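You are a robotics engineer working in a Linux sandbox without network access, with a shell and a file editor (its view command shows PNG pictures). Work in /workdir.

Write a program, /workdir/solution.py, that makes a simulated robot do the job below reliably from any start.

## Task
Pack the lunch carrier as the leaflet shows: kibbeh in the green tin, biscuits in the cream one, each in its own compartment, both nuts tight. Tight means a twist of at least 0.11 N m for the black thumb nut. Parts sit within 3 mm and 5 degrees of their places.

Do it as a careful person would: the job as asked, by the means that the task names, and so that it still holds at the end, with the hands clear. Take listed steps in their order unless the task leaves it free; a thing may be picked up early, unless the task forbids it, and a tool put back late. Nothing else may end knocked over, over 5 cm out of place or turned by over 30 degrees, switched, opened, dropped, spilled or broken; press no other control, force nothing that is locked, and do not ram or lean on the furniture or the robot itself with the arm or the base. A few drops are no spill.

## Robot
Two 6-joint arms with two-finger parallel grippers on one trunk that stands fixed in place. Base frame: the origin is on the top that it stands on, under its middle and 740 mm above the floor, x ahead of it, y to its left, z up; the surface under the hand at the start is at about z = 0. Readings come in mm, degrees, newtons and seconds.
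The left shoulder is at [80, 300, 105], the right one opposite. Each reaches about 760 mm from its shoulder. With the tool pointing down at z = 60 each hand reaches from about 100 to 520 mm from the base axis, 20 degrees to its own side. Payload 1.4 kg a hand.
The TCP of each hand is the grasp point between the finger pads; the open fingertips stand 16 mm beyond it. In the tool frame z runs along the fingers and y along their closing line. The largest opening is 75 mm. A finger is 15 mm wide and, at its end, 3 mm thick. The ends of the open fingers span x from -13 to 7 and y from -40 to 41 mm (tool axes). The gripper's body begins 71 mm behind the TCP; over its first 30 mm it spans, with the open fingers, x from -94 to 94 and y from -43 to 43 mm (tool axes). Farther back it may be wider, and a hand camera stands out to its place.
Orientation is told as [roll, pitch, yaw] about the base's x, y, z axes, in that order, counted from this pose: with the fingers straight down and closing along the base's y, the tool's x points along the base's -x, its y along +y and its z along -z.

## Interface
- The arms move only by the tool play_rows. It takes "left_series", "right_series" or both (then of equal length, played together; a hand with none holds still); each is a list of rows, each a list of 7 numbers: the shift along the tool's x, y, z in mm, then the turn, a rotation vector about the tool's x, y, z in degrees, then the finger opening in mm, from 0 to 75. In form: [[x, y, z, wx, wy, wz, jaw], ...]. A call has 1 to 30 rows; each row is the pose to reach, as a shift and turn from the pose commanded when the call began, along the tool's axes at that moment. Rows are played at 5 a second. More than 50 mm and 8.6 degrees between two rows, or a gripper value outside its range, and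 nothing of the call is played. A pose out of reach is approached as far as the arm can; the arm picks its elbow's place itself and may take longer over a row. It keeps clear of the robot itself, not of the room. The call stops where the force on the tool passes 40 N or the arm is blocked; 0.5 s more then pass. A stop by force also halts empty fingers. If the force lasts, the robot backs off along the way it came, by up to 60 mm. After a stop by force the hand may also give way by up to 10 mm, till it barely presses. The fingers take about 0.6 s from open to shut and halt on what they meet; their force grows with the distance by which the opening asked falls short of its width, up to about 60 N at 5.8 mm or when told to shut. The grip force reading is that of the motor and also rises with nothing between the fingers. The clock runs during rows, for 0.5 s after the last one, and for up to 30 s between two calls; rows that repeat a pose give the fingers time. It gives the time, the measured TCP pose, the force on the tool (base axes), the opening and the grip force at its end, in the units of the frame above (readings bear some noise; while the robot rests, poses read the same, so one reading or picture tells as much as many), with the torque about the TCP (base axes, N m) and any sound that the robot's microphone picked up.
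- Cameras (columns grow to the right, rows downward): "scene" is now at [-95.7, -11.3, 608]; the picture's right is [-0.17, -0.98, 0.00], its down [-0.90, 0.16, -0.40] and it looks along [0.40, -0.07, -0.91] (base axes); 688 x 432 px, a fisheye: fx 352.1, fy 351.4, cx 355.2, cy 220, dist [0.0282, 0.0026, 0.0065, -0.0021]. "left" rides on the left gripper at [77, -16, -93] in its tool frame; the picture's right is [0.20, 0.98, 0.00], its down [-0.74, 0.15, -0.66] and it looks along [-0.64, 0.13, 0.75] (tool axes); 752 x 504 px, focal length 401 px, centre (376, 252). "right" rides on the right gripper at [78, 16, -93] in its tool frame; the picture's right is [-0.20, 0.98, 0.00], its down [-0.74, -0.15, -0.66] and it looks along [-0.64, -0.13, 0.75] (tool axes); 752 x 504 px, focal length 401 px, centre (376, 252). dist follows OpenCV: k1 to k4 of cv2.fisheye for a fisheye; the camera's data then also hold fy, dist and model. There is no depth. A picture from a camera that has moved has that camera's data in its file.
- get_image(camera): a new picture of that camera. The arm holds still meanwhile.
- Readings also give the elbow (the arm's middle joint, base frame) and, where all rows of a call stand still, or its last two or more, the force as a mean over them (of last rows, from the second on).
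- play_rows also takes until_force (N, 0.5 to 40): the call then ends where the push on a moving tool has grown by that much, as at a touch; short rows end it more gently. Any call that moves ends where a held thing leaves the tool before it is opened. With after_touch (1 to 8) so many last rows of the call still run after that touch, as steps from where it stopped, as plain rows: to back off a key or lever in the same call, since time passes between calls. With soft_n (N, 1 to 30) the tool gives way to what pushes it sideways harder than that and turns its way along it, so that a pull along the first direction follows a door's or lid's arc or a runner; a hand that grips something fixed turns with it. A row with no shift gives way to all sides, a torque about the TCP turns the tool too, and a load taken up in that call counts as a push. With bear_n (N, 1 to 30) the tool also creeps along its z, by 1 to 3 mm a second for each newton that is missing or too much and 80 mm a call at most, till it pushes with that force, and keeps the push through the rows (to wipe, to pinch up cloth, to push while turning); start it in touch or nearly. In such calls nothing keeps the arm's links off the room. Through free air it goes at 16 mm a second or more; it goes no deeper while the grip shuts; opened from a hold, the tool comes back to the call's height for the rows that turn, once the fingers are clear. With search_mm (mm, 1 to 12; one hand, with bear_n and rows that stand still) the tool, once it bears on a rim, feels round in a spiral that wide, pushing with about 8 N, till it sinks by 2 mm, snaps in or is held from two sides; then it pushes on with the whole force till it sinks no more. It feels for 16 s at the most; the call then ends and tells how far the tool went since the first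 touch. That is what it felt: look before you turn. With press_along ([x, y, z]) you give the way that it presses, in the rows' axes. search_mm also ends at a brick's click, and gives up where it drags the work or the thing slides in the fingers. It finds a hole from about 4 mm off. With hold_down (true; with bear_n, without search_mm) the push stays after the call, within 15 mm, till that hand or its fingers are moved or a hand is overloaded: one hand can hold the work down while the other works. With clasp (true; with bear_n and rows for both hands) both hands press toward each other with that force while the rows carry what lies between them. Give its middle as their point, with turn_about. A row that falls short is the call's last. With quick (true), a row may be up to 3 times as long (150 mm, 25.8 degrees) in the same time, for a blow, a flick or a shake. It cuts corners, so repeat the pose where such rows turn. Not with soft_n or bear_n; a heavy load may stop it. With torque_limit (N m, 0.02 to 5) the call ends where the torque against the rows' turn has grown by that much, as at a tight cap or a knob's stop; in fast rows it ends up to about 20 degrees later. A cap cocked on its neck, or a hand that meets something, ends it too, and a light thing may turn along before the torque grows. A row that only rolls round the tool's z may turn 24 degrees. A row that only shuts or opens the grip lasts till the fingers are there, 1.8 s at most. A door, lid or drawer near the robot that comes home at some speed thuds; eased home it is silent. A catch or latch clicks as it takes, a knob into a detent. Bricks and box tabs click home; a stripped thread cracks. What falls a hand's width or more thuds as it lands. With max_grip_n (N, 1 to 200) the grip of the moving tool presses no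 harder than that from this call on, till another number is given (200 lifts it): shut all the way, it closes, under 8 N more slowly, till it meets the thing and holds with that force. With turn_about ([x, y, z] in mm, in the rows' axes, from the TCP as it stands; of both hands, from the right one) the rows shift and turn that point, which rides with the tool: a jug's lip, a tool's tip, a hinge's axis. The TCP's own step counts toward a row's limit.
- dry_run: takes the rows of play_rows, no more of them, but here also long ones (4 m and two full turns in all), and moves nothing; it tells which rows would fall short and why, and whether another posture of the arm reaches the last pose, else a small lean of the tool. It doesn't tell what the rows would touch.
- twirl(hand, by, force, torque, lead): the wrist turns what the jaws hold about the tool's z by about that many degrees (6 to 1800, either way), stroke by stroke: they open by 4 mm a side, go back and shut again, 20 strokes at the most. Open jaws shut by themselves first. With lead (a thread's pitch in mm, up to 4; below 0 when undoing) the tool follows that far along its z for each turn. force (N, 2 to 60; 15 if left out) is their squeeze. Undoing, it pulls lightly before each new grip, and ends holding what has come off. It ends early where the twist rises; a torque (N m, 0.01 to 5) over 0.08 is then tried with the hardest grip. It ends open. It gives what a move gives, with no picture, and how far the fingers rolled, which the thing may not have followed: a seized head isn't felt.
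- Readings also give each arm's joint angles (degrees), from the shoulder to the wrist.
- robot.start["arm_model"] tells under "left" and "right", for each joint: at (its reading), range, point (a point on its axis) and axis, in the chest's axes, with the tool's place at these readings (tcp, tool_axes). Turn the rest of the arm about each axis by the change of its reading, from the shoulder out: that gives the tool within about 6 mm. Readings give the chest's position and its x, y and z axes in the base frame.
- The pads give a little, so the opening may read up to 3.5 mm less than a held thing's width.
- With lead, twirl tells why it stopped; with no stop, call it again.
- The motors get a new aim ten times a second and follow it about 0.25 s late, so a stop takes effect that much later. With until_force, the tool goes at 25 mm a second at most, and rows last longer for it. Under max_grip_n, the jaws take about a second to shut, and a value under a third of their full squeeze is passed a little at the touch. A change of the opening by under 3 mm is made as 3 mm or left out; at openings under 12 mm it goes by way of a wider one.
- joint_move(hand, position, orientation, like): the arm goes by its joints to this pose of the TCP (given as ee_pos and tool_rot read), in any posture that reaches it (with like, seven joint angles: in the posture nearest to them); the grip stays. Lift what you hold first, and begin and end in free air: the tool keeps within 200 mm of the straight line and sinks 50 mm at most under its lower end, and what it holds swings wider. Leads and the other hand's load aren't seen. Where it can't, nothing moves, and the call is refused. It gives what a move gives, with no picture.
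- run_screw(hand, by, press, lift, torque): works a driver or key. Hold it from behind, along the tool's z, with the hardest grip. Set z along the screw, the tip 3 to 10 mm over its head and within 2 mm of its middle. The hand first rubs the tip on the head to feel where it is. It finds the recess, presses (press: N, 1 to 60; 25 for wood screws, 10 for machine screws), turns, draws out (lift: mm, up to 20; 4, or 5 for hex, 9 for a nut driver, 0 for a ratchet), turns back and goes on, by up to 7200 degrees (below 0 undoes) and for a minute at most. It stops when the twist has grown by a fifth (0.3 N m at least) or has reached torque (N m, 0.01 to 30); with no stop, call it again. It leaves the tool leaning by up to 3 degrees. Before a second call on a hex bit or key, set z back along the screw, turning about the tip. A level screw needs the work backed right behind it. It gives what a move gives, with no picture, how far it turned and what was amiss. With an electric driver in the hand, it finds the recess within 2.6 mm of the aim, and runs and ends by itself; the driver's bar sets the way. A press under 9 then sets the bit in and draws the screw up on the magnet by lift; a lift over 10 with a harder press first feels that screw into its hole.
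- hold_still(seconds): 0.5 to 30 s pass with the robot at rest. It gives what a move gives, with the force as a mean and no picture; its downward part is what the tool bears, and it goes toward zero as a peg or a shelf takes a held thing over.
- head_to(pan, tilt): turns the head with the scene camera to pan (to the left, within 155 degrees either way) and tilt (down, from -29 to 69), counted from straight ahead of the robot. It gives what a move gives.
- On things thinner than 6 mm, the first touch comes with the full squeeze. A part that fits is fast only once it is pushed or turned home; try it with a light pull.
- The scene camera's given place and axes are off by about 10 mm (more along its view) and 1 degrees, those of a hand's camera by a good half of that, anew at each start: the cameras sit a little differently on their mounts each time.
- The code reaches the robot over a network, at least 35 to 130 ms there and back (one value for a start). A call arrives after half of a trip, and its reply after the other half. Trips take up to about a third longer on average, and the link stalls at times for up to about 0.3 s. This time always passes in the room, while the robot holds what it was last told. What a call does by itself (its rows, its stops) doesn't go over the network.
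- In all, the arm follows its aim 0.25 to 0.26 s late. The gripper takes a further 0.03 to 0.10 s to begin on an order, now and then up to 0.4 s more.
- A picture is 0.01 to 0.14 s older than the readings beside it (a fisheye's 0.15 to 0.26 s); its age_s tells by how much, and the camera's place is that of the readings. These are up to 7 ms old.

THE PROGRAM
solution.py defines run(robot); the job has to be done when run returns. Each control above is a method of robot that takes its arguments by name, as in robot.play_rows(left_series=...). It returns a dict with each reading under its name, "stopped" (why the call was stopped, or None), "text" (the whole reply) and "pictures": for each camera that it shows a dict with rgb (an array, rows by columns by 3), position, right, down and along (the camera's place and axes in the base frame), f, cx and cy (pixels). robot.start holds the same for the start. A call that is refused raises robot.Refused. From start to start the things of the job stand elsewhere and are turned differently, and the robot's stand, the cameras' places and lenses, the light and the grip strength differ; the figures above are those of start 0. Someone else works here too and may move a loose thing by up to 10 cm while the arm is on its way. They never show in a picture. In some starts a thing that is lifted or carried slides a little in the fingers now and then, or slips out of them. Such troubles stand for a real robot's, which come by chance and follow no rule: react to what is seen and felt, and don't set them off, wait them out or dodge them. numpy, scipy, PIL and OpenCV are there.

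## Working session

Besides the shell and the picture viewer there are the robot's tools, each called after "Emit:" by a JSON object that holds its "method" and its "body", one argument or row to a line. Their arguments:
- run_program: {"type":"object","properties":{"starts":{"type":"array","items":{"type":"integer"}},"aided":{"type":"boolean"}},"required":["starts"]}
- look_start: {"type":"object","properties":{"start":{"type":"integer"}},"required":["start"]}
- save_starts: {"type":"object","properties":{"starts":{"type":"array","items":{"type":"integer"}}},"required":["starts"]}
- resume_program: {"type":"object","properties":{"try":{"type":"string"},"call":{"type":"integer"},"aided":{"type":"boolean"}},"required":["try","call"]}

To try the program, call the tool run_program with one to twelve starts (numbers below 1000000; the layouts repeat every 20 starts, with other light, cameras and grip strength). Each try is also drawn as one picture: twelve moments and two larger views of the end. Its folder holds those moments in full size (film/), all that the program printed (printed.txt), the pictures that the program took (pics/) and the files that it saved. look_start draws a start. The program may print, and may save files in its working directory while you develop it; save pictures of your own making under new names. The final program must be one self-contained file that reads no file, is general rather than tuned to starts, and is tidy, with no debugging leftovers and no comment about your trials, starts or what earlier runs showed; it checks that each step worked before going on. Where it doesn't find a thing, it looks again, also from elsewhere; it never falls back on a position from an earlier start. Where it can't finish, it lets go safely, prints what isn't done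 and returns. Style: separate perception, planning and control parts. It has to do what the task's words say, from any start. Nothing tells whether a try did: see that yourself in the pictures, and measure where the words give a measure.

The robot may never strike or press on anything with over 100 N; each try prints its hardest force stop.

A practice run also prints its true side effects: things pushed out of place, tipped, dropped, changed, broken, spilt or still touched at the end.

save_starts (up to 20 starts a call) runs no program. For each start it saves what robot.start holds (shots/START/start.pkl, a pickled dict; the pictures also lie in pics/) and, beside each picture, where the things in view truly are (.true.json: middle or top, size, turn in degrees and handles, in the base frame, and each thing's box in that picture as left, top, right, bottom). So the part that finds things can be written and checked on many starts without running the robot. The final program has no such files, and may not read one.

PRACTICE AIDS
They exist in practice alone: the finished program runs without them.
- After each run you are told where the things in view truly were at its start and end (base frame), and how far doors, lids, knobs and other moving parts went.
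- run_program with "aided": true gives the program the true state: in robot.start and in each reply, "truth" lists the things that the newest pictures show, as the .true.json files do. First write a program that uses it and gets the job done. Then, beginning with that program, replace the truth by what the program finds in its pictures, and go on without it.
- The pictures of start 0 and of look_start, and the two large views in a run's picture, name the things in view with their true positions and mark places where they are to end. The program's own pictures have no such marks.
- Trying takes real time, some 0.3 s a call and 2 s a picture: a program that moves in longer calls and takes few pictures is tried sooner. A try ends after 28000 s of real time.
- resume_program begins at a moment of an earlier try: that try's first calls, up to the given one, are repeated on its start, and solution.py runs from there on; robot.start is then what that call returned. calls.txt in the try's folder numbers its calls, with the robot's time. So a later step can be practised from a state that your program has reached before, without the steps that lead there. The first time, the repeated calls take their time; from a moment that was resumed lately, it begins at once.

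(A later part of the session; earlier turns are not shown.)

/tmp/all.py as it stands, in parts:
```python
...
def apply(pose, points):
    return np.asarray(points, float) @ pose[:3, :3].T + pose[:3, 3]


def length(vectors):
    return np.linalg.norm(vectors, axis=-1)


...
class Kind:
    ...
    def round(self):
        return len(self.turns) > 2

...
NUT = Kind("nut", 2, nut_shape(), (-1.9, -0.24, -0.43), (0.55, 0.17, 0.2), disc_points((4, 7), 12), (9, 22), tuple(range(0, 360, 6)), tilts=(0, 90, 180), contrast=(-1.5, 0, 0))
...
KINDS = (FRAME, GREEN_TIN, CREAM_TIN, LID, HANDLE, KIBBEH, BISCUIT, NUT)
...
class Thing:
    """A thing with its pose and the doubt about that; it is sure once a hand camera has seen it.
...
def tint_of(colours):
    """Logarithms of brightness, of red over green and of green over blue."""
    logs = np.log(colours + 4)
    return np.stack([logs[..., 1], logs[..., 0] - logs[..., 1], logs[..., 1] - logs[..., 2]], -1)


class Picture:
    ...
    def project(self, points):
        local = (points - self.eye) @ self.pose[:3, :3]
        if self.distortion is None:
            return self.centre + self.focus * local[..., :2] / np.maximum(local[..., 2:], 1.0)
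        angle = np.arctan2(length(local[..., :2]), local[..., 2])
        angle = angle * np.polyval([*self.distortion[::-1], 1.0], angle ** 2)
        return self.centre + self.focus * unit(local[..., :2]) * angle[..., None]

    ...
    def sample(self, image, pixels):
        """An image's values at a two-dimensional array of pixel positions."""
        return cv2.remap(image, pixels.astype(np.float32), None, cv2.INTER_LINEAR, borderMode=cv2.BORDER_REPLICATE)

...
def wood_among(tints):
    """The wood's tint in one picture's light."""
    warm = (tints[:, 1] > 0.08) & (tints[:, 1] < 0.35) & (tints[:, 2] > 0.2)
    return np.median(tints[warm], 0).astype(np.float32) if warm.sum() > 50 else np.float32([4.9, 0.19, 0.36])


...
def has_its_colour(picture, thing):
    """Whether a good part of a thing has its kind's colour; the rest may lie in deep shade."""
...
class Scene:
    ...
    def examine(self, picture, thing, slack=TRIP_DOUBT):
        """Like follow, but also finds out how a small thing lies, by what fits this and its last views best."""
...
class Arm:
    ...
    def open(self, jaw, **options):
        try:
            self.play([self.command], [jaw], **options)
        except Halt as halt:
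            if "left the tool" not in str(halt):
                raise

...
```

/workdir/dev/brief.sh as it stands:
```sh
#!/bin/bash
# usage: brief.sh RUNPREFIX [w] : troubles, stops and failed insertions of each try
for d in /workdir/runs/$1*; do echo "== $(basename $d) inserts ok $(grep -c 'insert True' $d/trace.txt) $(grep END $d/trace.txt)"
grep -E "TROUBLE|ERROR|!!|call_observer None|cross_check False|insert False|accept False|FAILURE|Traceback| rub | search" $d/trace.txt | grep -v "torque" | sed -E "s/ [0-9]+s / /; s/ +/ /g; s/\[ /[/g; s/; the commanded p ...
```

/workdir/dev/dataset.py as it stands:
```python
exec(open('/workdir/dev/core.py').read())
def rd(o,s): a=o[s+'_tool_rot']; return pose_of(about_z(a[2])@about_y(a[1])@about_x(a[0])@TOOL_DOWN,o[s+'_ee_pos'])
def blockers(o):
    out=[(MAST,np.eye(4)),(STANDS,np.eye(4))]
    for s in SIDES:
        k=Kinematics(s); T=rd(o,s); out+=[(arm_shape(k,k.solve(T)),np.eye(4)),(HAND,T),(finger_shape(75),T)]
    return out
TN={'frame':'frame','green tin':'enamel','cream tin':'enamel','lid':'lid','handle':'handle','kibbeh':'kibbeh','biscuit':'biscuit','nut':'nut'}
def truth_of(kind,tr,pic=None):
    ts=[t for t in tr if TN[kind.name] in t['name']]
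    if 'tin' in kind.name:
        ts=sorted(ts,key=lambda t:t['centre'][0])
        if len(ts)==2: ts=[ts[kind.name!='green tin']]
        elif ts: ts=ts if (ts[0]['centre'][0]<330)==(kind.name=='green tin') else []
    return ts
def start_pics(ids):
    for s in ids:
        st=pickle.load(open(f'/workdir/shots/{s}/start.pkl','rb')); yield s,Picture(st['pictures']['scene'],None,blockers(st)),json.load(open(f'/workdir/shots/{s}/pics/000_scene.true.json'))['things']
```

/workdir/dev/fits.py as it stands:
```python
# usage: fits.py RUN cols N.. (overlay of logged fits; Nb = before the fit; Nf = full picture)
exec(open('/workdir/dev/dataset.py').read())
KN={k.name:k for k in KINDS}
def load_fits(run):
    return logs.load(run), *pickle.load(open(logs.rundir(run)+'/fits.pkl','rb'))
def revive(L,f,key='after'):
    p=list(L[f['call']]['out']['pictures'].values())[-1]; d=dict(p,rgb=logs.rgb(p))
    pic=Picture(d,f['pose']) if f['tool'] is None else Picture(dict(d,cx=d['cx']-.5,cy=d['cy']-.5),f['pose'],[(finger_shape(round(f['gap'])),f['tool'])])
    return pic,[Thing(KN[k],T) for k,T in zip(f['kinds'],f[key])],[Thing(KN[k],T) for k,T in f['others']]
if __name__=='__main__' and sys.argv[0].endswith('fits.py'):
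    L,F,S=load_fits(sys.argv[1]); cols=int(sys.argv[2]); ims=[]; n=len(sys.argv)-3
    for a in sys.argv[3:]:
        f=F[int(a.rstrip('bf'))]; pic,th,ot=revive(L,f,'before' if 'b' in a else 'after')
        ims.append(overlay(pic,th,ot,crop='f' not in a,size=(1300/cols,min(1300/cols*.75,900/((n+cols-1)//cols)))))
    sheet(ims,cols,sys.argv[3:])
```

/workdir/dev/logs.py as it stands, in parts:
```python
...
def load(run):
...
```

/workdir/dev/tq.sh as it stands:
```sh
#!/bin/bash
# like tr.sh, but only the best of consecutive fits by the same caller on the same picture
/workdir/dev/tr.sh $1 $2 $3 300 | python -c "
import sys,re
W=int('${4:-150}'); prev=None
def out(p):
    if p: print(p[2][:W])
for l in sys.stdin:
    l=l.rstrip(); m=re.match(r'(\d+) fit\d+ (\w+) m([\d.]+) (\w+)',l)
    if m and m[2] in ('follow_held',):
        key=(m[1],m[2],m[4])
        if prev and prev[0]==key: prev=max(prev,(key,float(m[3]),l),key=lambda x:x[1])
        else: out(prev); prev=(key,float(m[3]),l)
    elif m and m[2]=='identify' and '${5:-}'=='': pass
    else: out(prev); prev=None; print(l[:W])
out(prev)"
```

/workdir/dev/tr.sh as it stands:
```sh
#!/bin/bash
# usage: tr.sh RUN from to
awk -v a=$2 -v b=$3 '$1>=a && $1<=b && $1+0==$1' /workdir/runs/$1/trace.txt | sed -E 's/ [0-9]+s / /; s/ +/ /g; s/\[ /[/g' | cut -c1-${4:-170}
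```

View /tmp/a.png

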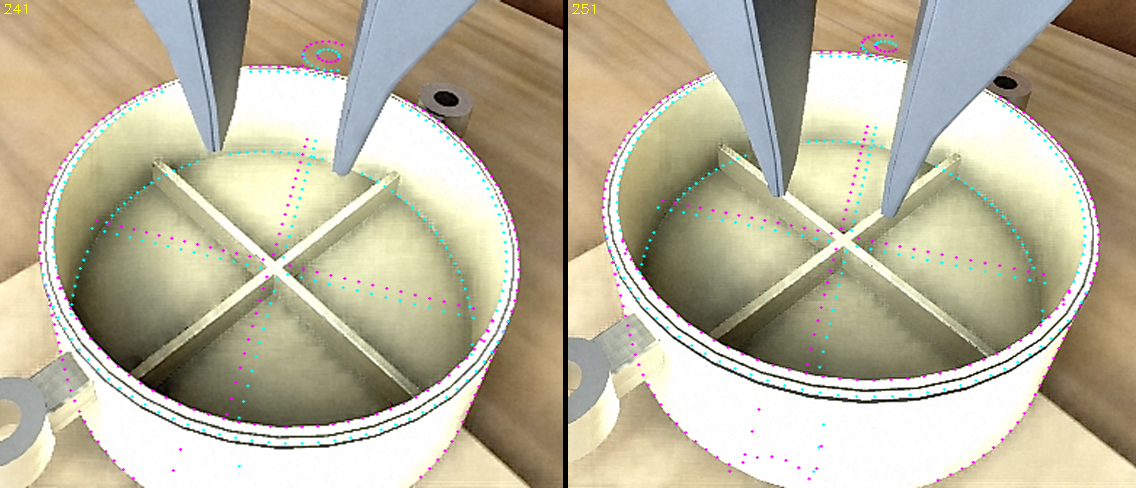

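```bash
cd /workdir; dev/tq.sh 042_start66 700 740 150 | grep -v "take_stock\|cross_check" | head -16; echo; dev/tq.sh 042_start66 898 935 150 | grep -v "take_stock\|cross_check" | head -16; echo; dev/tq.sh 042_start68 345 360 150 | grep -v "take_stock\|cross_check" | head; echo; dev/tq.sh 042_start69 380 400 150 | grep -v "take_stock\|cross_check" | head; echo;  dev/tq.sh 042_start69 755 800 150 | grep -v "take_stock\|cross_check" | head -20
```

```text
701 fit363 measure m0.76 frame err[1.8 -0.6 0.4] y-0.4 t0.3/0 biscuit err[1.3 -1.1 0.3] t0.9/0
701 accept True [0. 0. -1.9 -0.6 -1.3 -0.1]
702 advance lid
702 choose right lean34 cost5.0 at[443.1 -170.8 16.7]
706 fit364 examine m0.92 lid err[-0.2 -1.4 -2.8] t1.3/0
706 choose right lean34 cost4.5 at[442.8 -171.4 19.2]
709 fit367 examine m0.91 lid err[0.3 -2.2 -3.1] t1.3/0
715 descend left 8.8 err[0.9 -0.5 8.8 0. 0.1 -0.1]
715 TROUBLE advance Trouble('the fingers met something above the lid')
715 recover Trouble('the fingers met something above the lid')
718 advance lid
718 choose right lean12 cost1.2 at[443.3 -172.2 18.9]
721 fit369 examine m0.92 lid err[-0.1 -0. -4.7] t1.0/0
721 choose right lean12 cost0.8 at[442.9 -170. 17.3]
724 fit370 examine m0.88 lid err[-0.1 0.3 -4.4] t0.8/0
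732 descend left -1.0 err[-0.6 0.3 -1. 0.2 -0.1 -0.2]

901 fit440 measure m0.64 frame err[1.4 -0.8 0.7] y0.3 t0.2/0 nut err[1.7 0. 1.6] t0.8/0
901 accept True [-0.2 -0.1 0.5 -0.1 -0.7 0.1]
902 advance nut
902 choose left lean15 cost2.2 at[225.6 -118. 12.8]
905 fit441 examine m0.91 nut err[0.9 -4. 6.1] t1.1/0
905 choose left lean15 cost1.9 at[224.9 -119. 24.1]
908 fit442 examine m0.91 nut err[0.6 -4. 6.3] t0.8/0
912 descend left 13.6 err[0. -0.5 13.6 -0.3 0. -0.1]
912 TROUBLE advance Trouble('the fingers met something above the nut')
912 recover Trouble('the fingers met something above the nut')
916 advance nut
916 choose left lean15 cost2.4 at[224.6 -119. 24.3]
920 fit444 examine m0.93 nut err[1.4 -3.8 6. ] t1.3/0
920 choose left lean15 cost2.0 at[225.4 -118.8 24. ]
923 fit445 examine m0.91 nut err[2.8 -2.8 6.2] t1.0/0
931 descend left -0.1 err[0.4 0.1 -0.1 -0.2 0.3 0.2]

345 fit254 measure m0.77 frame err[5.4 1.2 0.6] y-0.3 t0.9/0 kibbeh err[5.3 0.6 0.5] t0.7/0
345 accept True [0. 0. 0.9 -1. 0.8 0.4]
346 advance cream tin
346 choose left lean11 cost2.1 at[409.8 364.8 26.1]
349 fit255 examine m0.50 cream tin err[2.3 3.5 -1.9] y-0.0 t5.1/0
349 choose left lean5 cost3.3 at[411.2 364.3 26.4]
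352 fit274 examine m0.46 cream tin err[2.1 1.5 -1.6] y-89.8 t3.9/0
352 TROUBLE advance Trouble('the cream tin lies otherwise than it seemed')
352 recover Trouble('the cream tin lies otherwise than it seemed')
354 advance cream tin

382 descend left 0.7 err[-0. 0.4 0.7 0.1 -0.1 -0.1]
385 advance kibbeh
385 choose left lean12 cost5.2 at[203. 99.5 18. ]
390 fit320 examine m0.83 kibbeh err[2.8 -4.9 1.4] t15.8/180
390 choose left lean18 cost4.0 at[199.8 94.1 14.4]
393 fit348 examine m0.76 kibbeh err[1.6 -5. 2. ] t13.2/180
393 TROUBLE advance Trouble('the kibbeh lies otherwise than it seemed')
393 recover Trouble('the kibbeh lies otherwise than it seemed')
395 advance kibbeh
395 choose left lean24 cost4.5 at[198.6 94. 15.1]

767 grip jaw31.98 gap32.0 f3.1
770 fit649 follow_held m0.69 biscuit err[-1.5 -4.9 4.4] t1.0/0
770 seat [-23. -23. 52.] heading-135
773 fit650 follow_held m0.55 biscuit err[5.3 -1.7 -0.6] t0.6/1
773 fit651 measure m0.80 frame err[4.9 -1.1 0.8] y-0.2 t0.4/0 biscuit err[3.2 -4.9 1.1] t1.1/0
773 TROUBLE seat Trouble('the biscuit has slid in the fingers')
773 recover Trouble('the biscuit has slid in the fingers')
774 !! {'stopped': 'stopped in row 1 (left hand): the held thing left the tool; the commanded pose is now the measured one'}
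774 TROUBLE recover Halt('stopped in row 1 (left hand): the held thing left the tool; the commanded pose is now the measured one')
774 advance biscuit
774 seat [-23. -23. 52.] heading-120
777 fit652 follow_held m0.56 biscuit err[6.4 -2.4 -1.3] t0.4/1
777 fit653 measure m0.80 frame err[4.1 -1.2 1.1] y0.1 t0.7/0 biscuit err[1.5 -6.6 1.7] t1.9/0
779 descend left 0.4 err[-0.5 0.4 0.4 0.1 -0.1 0.1]
781 fit654 follow_held m0.55 biscuit err[5.9 -2.3 -1.1] t1.1/1
781 fit655 measure m0.78 frame err[3.8 -1.3 1.5] y0.1 t0.7/0 biscuit err[1.7 -6.8 2.5] t1.5/0
798 descend left 0.3 err[0.1 -0.4 0.3 0.1 0.1 -0.2]
798 insert True [0.4 0.6 45. ]
```

```bash
cd /workdir; dev/brief.sh 042_start77 175 | tail -n +2 | head -48
```

```text
131 TROUBLE advance Trouble('the kibbeh is not where it was')
637 !! {'stopped': 'stopped in row 1 (right hand): the held thing left the tool
886 rub True err[-1. -0.1 0.4 0.2 -0.2 -0.2]
898 TROUBLE advance Trouble('the nut is not where it was')
905 TROUBLE advance Trouble('the nut is not where it was')
908 search nut
940 TROUBLE advance Trouble('the nut is not where it was')
942 search nut
975 TROUBLE choose Trouble('neither arm can get hold of the nut')
978 search nut
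1033 TROUBLE advance Trouble('the nut is not where it was')
1035 search nut
1090 TROUBLE advance Trouble('the nut is not where it was')
1092 search nut
1147 TROUBLE choose Trouble('neither arm can get hold of the nut')
1149 search nut
1248 search_carrier nut
1252 accept False [-126.1 -15.3 -5.3 -114.9 25.7 112.6]
1252 TROUBLE choose Trouble('neither arm can get hold of the nut')
1254 search nut
1353 search_carrier nut
1357 accept False [-125.7 -15.7 -5.4 -114.8 26. 112.6]
1357 TROUBLE choose Trouble('neither arm can get hold of the nut')
1359 search nut
1458 search_carrier nut
1462 accept False [-127.1 -14.7 -4.5 -113.2 27. 113. ]
1462 TROUBLE choose Trouble('neither arm can get hold of the nut')
1464 search nut
1515 TROUBLE choose Trouble('neither arm can get hold of the nut')
1517 search nut
1616 search_carrier nut
1620 accept False [-125.9 -15.6 -5.6 -113.7 26.4 111.9]
1620 TROUBLE choose Trouble('neither arm can get hold of the nut')
1622 search nut
1655 TROUBLE choose Trouble('neither arm can get hold of the nut')
1658 search nut
1757 search_carrier nut
1761 accept False [-126.1 -15.6 -5.4 -114.8 26.1 112.7]
1761 TROUBLE choose Trouble('neither arm can get hold of the nut')
1763 search nut
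1862 search_carrier nut
1866 accept False [-126. -15.1 -5.2 -114.8 25.3 112.7]
1866 TROUBLE choose Trouble('neither arm can get hold of the nut')
1868 search nut
1967 search_carrier nut
1971 accept False [-126.4 -15.7 -5.1 -114.2 26.5 112.1]
1971 TROUBLE choose Trouble('neither arm can get hold of the nut')
1973 search nut
```

```bash
cd /workdir; grep take_stock runs/042_start77/trace.txt | sed -n '1,2p' | tr ';' '\n' | grep nut; dev/tq.sh 042_start77 890 1150 130 x | grep -v "take_stock\|recover" | head -60
```

```text
 nut err[ 15.5 -11.6  -5.1] t0.3/0
 nut err[  9.8 -11.5   2.8] t0.3/0
 nut err[ 1.2 -3.8  2.8] t0.3/0
 nut err[ 4.8 -4.8 -5.3] t0.5/0
892 fit631 measure m0.81 frame err[-0.4 1.8 1.5] y0.5 t0.2/0 nut err[-0.1 1.6 1.3] t0.4/0
892 accept True [-0. 0. -0.3 0.4 -0.1 0. ]
893 advance nut
893 choose left lean25 cost5.1 at[43.2 -78.8 12.8]
898 fit632 examine m0.89 nut err[-2.1 1.8 5.4] t1.9/0
898 fit633 identify m0.47 nut err[-127. -403.7 -0.4] t1.4/0
898 TROUBLE advance Trouble('the nut is not where it was')
901 advance nut
901 choose left lean25 cost5.0 at[43.2 -78.8 12.8]
905 fit637 examine m0.89 nut err[-2.6 1.9 5.8] t2.0/0
905 TROUBLE advance Trouble('the nut is not where it was')
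908 advance nut
908 search nut
926 fit648 identify m0.54 nut err[449.6 -328. 4.3] t1.2/0
934 fit649 identify m0.92 nut err[-0.2 0.5 2. ] t1.1/0
937 fit650 identify m0.49 nut err[455.8 -229.1 -99. ] t1.1/0
937 advance nut
937 choose right lean34 cost2.2 at[631.8 -150.1 14. ]
940 fit651 examine m0.37 nut err[469.1 -228. -103.8] t1.2/0
940 fit653 identify m0.50 nut err[461.4 -230.9 -93. ] t91.3/0
940 TROUBLE advance Trouble('the nut is not where it was')
942 advance nut
942 search nut
960 fit665 identify m0.56 nut err[444.2 -325.7 7.4] t1.0/0
971 fit666 identify m0.50 nut err[457.8 -227.9 -99.5] t1.2/0
975 fit667 identify m0.46 nut err[50.8 -170.8 6.2] t0.5/0
975 fit668 identify m0.57 nut err[40.3 -207.2 2.4] t0.6/0
975 advance nut
975 TROUBLE choose Trouble('neither arm can get hold of the nut')
978 advance nut
978 search nut
996 fit679 identify m0.55 nut err[447.6 -328.4 4.8] t0.8/0
1004 fit680 identify m0.91 nut err[-0.4 0.5 2. ] t1.1/0
1011 fit682 identify m0.58 nut err[41.5 -163.9 2.4] t0.3/0
1011 fit683 identify m0.67 nut err[41.4 -204.5 2.2] t1.0/0
1015 fit684 identify m0.47 nut err[482.5 -331.2 2.3] t2.0/0
1024 fit685 identify m0.92 nut err[-0.4 1.7 2.1] t0.8/0
1024 fit687 identify m0.60 nut err[-116.3 362. -95.8] t0.5/0
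1024 fit688 identify m0.52 nut err[-92.4 177.9 -100.1] t1.3/0
1029 fit689 identify m0.93 nut err[-3.5 1.5 5.5] t1.8/0
1029 fit690 identify m0.70 nut err[450.2 -304. 4.4] t0.5/0
1029 fit691 identify m0.46 nut err[383.1 -433.9 -101.4] t0.2/0
1029 fit692 identify m0.59 nut err[489.1 -261.1 4.4] t0.6/0
1029 fit693 identify m0.48 nut err[34.6 -191.8 -0.2] t1.3/0
1029 advance nut
1029 choose right lean15 cost1.8 at[492.2 -379. 14.4]
1033 fit694 examine m0.16 nut err[457.5 -313.4 1.8] t0.8/0
1033 fit696 identify m0.46 nut err[456.8 -318.3 8.4] t89.6/0
1033 TROUBLE advance Trouble('the nut is not where it was')
1035 advance nut
1035 search nut
1053 fit708 identify m0.54 nut err[448.1 -329.1 4.3] t0.9/0
1061 fit709 identify m0.90 nut err[0. 0.4 2. ] t1.0/0
1068 fit711 identify m0.45 nut err[50.6 -169.1 6. ] t0.5/0
1081 fit712 identify m0.90 nut err[-0.3 1.9 2.1] t0.8/0
1081 fit713 identify m0.49 nut err[-92.4 180.3 -100. ] t0.6/0
1081 fit714 identify m0.60 nut err[-116.9 371.3 -99. ] t0.8/0
1081 fit715 identify m0.48 nut err[-36.8 149.4 3.7] t1.5/0
1086 fit716 identify m0.93 nut err[-3. 1.6 5.6] t1.5/0
1086 fit717 identify m0.59 nut err[452.6 -304.4 4.1] t0.7/0
```

```bash
cd /workdir; python dev/fits.py 042_start77 2 632 649f 685 667f; cat > /tmp/c.py <<'E'
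import sys; sys.argv=['x']
exec(open('/workdir/dev/fits.py').read())
L,F,S=load_fits('042_start77')
for i in (632,637,649,685,689):
    pic,th,ot=revive(L,F[i]); t=th[0]; p=apply(t.pose,t.kind.patch); c=pic.sample(pic.rgb,pic.project(p)[None])[0]; wood=wood_among(tint_of(pic.rgb[::6,::6].reshape(-1,3)))
    print(i,np.median(c,0),np.median(tint_of(c),0)-wood,wood,has_its_colour(pic,t))
print(NUT.tint,NUT.leeway)
E
python /tmp/c.py
```

```text
632 [124.3  127.86 131.  ] [ 0.04 -0.21 -0.36] [4.84 0.2  0.34] False
637 [117.66 120.06 122.13] [ 0.05 -0.22 -0.36] [4.77 0.2  0.35] False
649 [81.4  82.16 85.91] [-0.46 -0.21 -0.38] [4.92 0.21 0.34] True
685 [46.28 47.29 51.22] [-0.63 -0.24 -0.42] [4.56 0.22 0.35] True
689 [27.17 29.19 32.84] [-1.5  -0.22 -0.44] [5.   0.17 0.34] True
(-1.9, -0.24, -0.43) (0.55, 0.17, 0.2)
```

View /tmp/a.png

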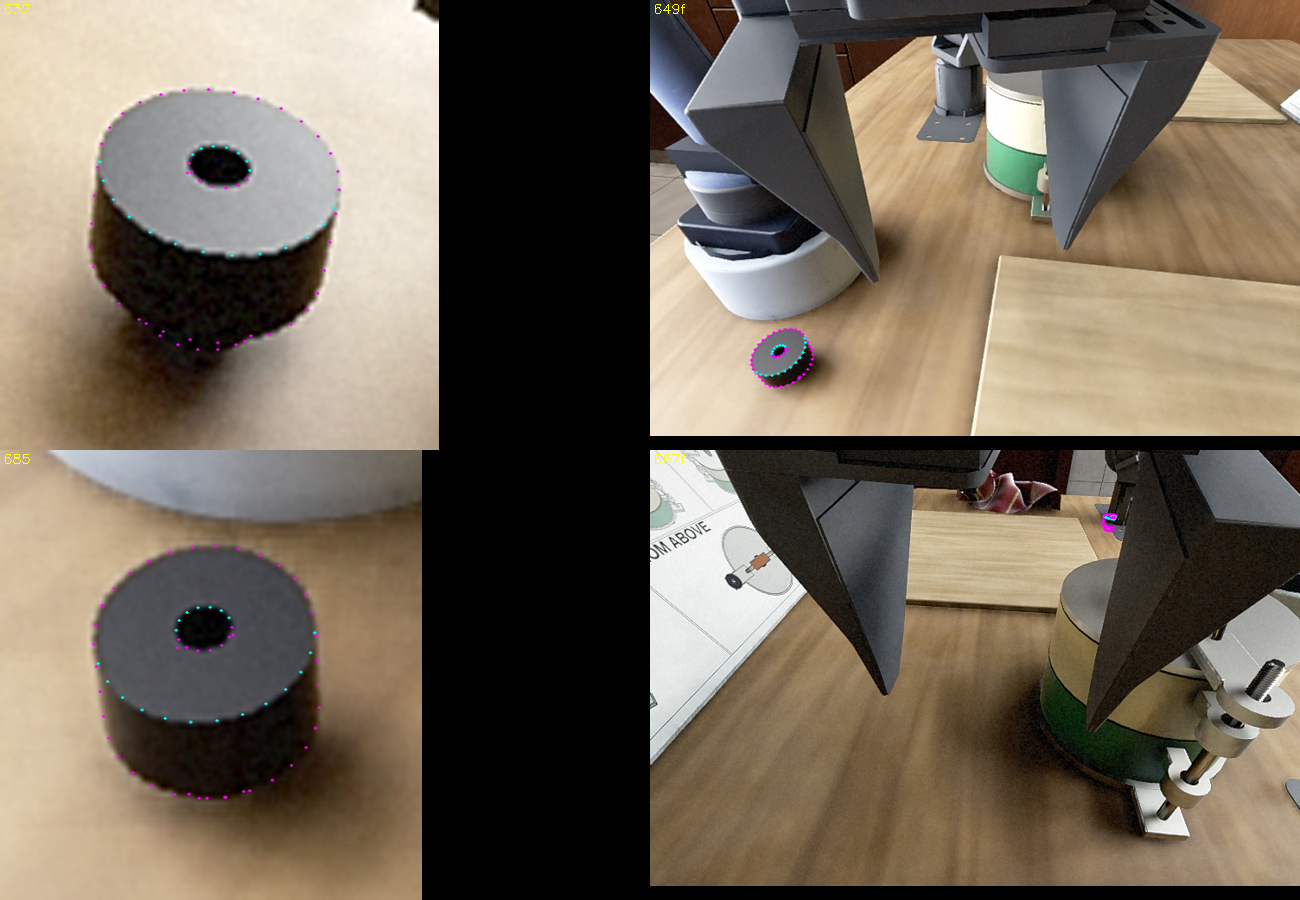

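```bash
cd /workdir
cat > dev/idstats.py <<'E'
import sys; A=sys.argv[1:]; sys.argv=['x']
exec(open('/workdir/dev/dataset.py').read())
import glob,collections
KN={k.name:k for k in KINDS}; S=collections.defaultdict(list)
for d in sorted(sum((glob.glob(f'/workdir/runs/{a}*') for a in A),[])):
    L=pickle.load(open(d+'/log.pkl','rb')); F=pickle.load(open(d+'/fits.pkl','rb'))[0]; last=None
    for f in F:
        if f['who'] not in ('identify','examine') or f['tool'] is None: continue
        tr=L[f['call']]['out'].get('truth') or []; tr=tr['things'] if isinstance(tr,dict) else tr
        th=Thing(KN[f['kinds'][0]],f['after'][0]); m=float(f['match'][0])
        if f['evidence'][0]<=3 or m<.45 or not th.standing: continue
        c=[x for x in tr if TN[th.kind.name] in x['name'] and length(x['centre']-th.middle)<14]
        other=[x for x in tr if TN[th.kind.name] not in x['name'] and length(x['centre']-th.middle)<14]
        if c and c[0]['tilt']>20 and c[0]['tilt']<170: continue
        S[th.kind.name,length(th.middle-f['pose'][:3,3])<330,'true' if c else 'other' if other else 'false'].append(m)
for k in sorted(S): print(k,len(S[k]),np.percentile(S[k],[0,5,25,50,75,95,100]).round(2))
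E
python dev/idstats.py 036 037 039 042
```

```text
('biscuit', np.False_, 'false') 134 [0.45 0.45 0.48 0.54 0.64 0.86 0.96]
('biscuit', np.False_, 'true') 7 [0.81 0.81 0.84 0.87 0.89 0.9  0.91]
('biscuit', np.True_, 'false') 116 [0.45 0.46 0.5  0.59 0.72 0.86 0.93]
('biscuit', np.True_, 'true') 714 [0.46 0.55 0.62 0.67 0.71 0.76 0.86]
('cream tin', np.False_, 'false') 47 [0.45 0.45 0.47 0.5  0.54 0.59 0.62]
('cream tin', np.True_, 'true') 107 [0.46 0.55 0.65 0.8  0.83 0.87 0.88]
('green tin', np.True_, 'true') 87 [0.66 0.7  0.79 0.81 0.83 0.86 0.87]
('handle', np.False_, 'false') 1214 [0.45 0.45 0.47 0.49 0.53 0.62 0.9 ]
('handle', np.False_, 'true') 2 [0.77 0.77 0.77 0.77 0.77 0.77 0.77]
('handle', np.True_, 'false') 482 [0.45 0.45 0.47 0.49 0.54 0.65 0.88]
('handle', np.True_, 'true') 230 [0.46 0.6  0.69 0.74 0.8  0.86 0.89]
('kibbeh', np.False_, 'false') 32 [0.46 0.46 0.49 0.54 0.63 0.93 0.99]
('kibbeh', np.False_, 'true') 4 [0.91 0.91 0.92 0.93 0.94 0.94 0.94]
('kibbeh', np.True_, 'false') 7 [0.47 0.5  0.56 0.57 0.72 0.93 0.98]
('kibbeh', np.True_, 'true') 318 [0.61 0.74 0.92 0.96 0.97 0.98 0.99]
('lid', np.False_, 'false') 92 [0.45 0.46 0.47 0.49 0.52 0.61 0.91]
('lid', np.True_, 'false') 11 [0.45 0.45 0.49 0.5  0.52 0.59 0.64]
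('lid', np.True_, 'true') 63 [0.63 0.88 0.9  0.91 0.92 0.94 0.94]
('nut', np.False_, 'false') 801 [0.45 0.46 0.5  0.55 0.61 0.86 0.98]
('nut', np.False_, 'true') 25 [0.58 0.64 0.91 0.94 0.95 0.97 0.97]
('nut', np.True_, 'false') 288 [0.45 0.46 0.49 0.53 0.63 0.91 1.  ]
('nut', np.True_, 'other') 11 [0.46 0.46 0.48 0.49 0.55 0.62 0.68]
('nut', np.True_, 'true') 259 [0.64 0.85 0.89 0.91 0.93 0.96 0.98]
```

```bash
cd /workdir; wc -l src/*.py; cat mk.sh
```

```text
   191 src/a_geometry.py
   299 src/b_models.py
   232 src/c_vision.py
   467 src/d_survey.py
   160 src/e_calibration.py
   402 src/f_planning.py
   222 src/g_control.py
   562 src/h_job.py
  2535 total
#!/bin/bash
# usage: mk.sh [exp/file.py]  -> solution.py with the development tail;  mk.sh final -> without
if [ "$1" = final ]; then cat src/*.py > solution.py; else cat src/*.py dev/tail.py $1 > solution.py; fi
python -c "import ast;ast.parse(open('solution.py').read())"; python -m pyflakes solution.py 2>/dev/null | head
```

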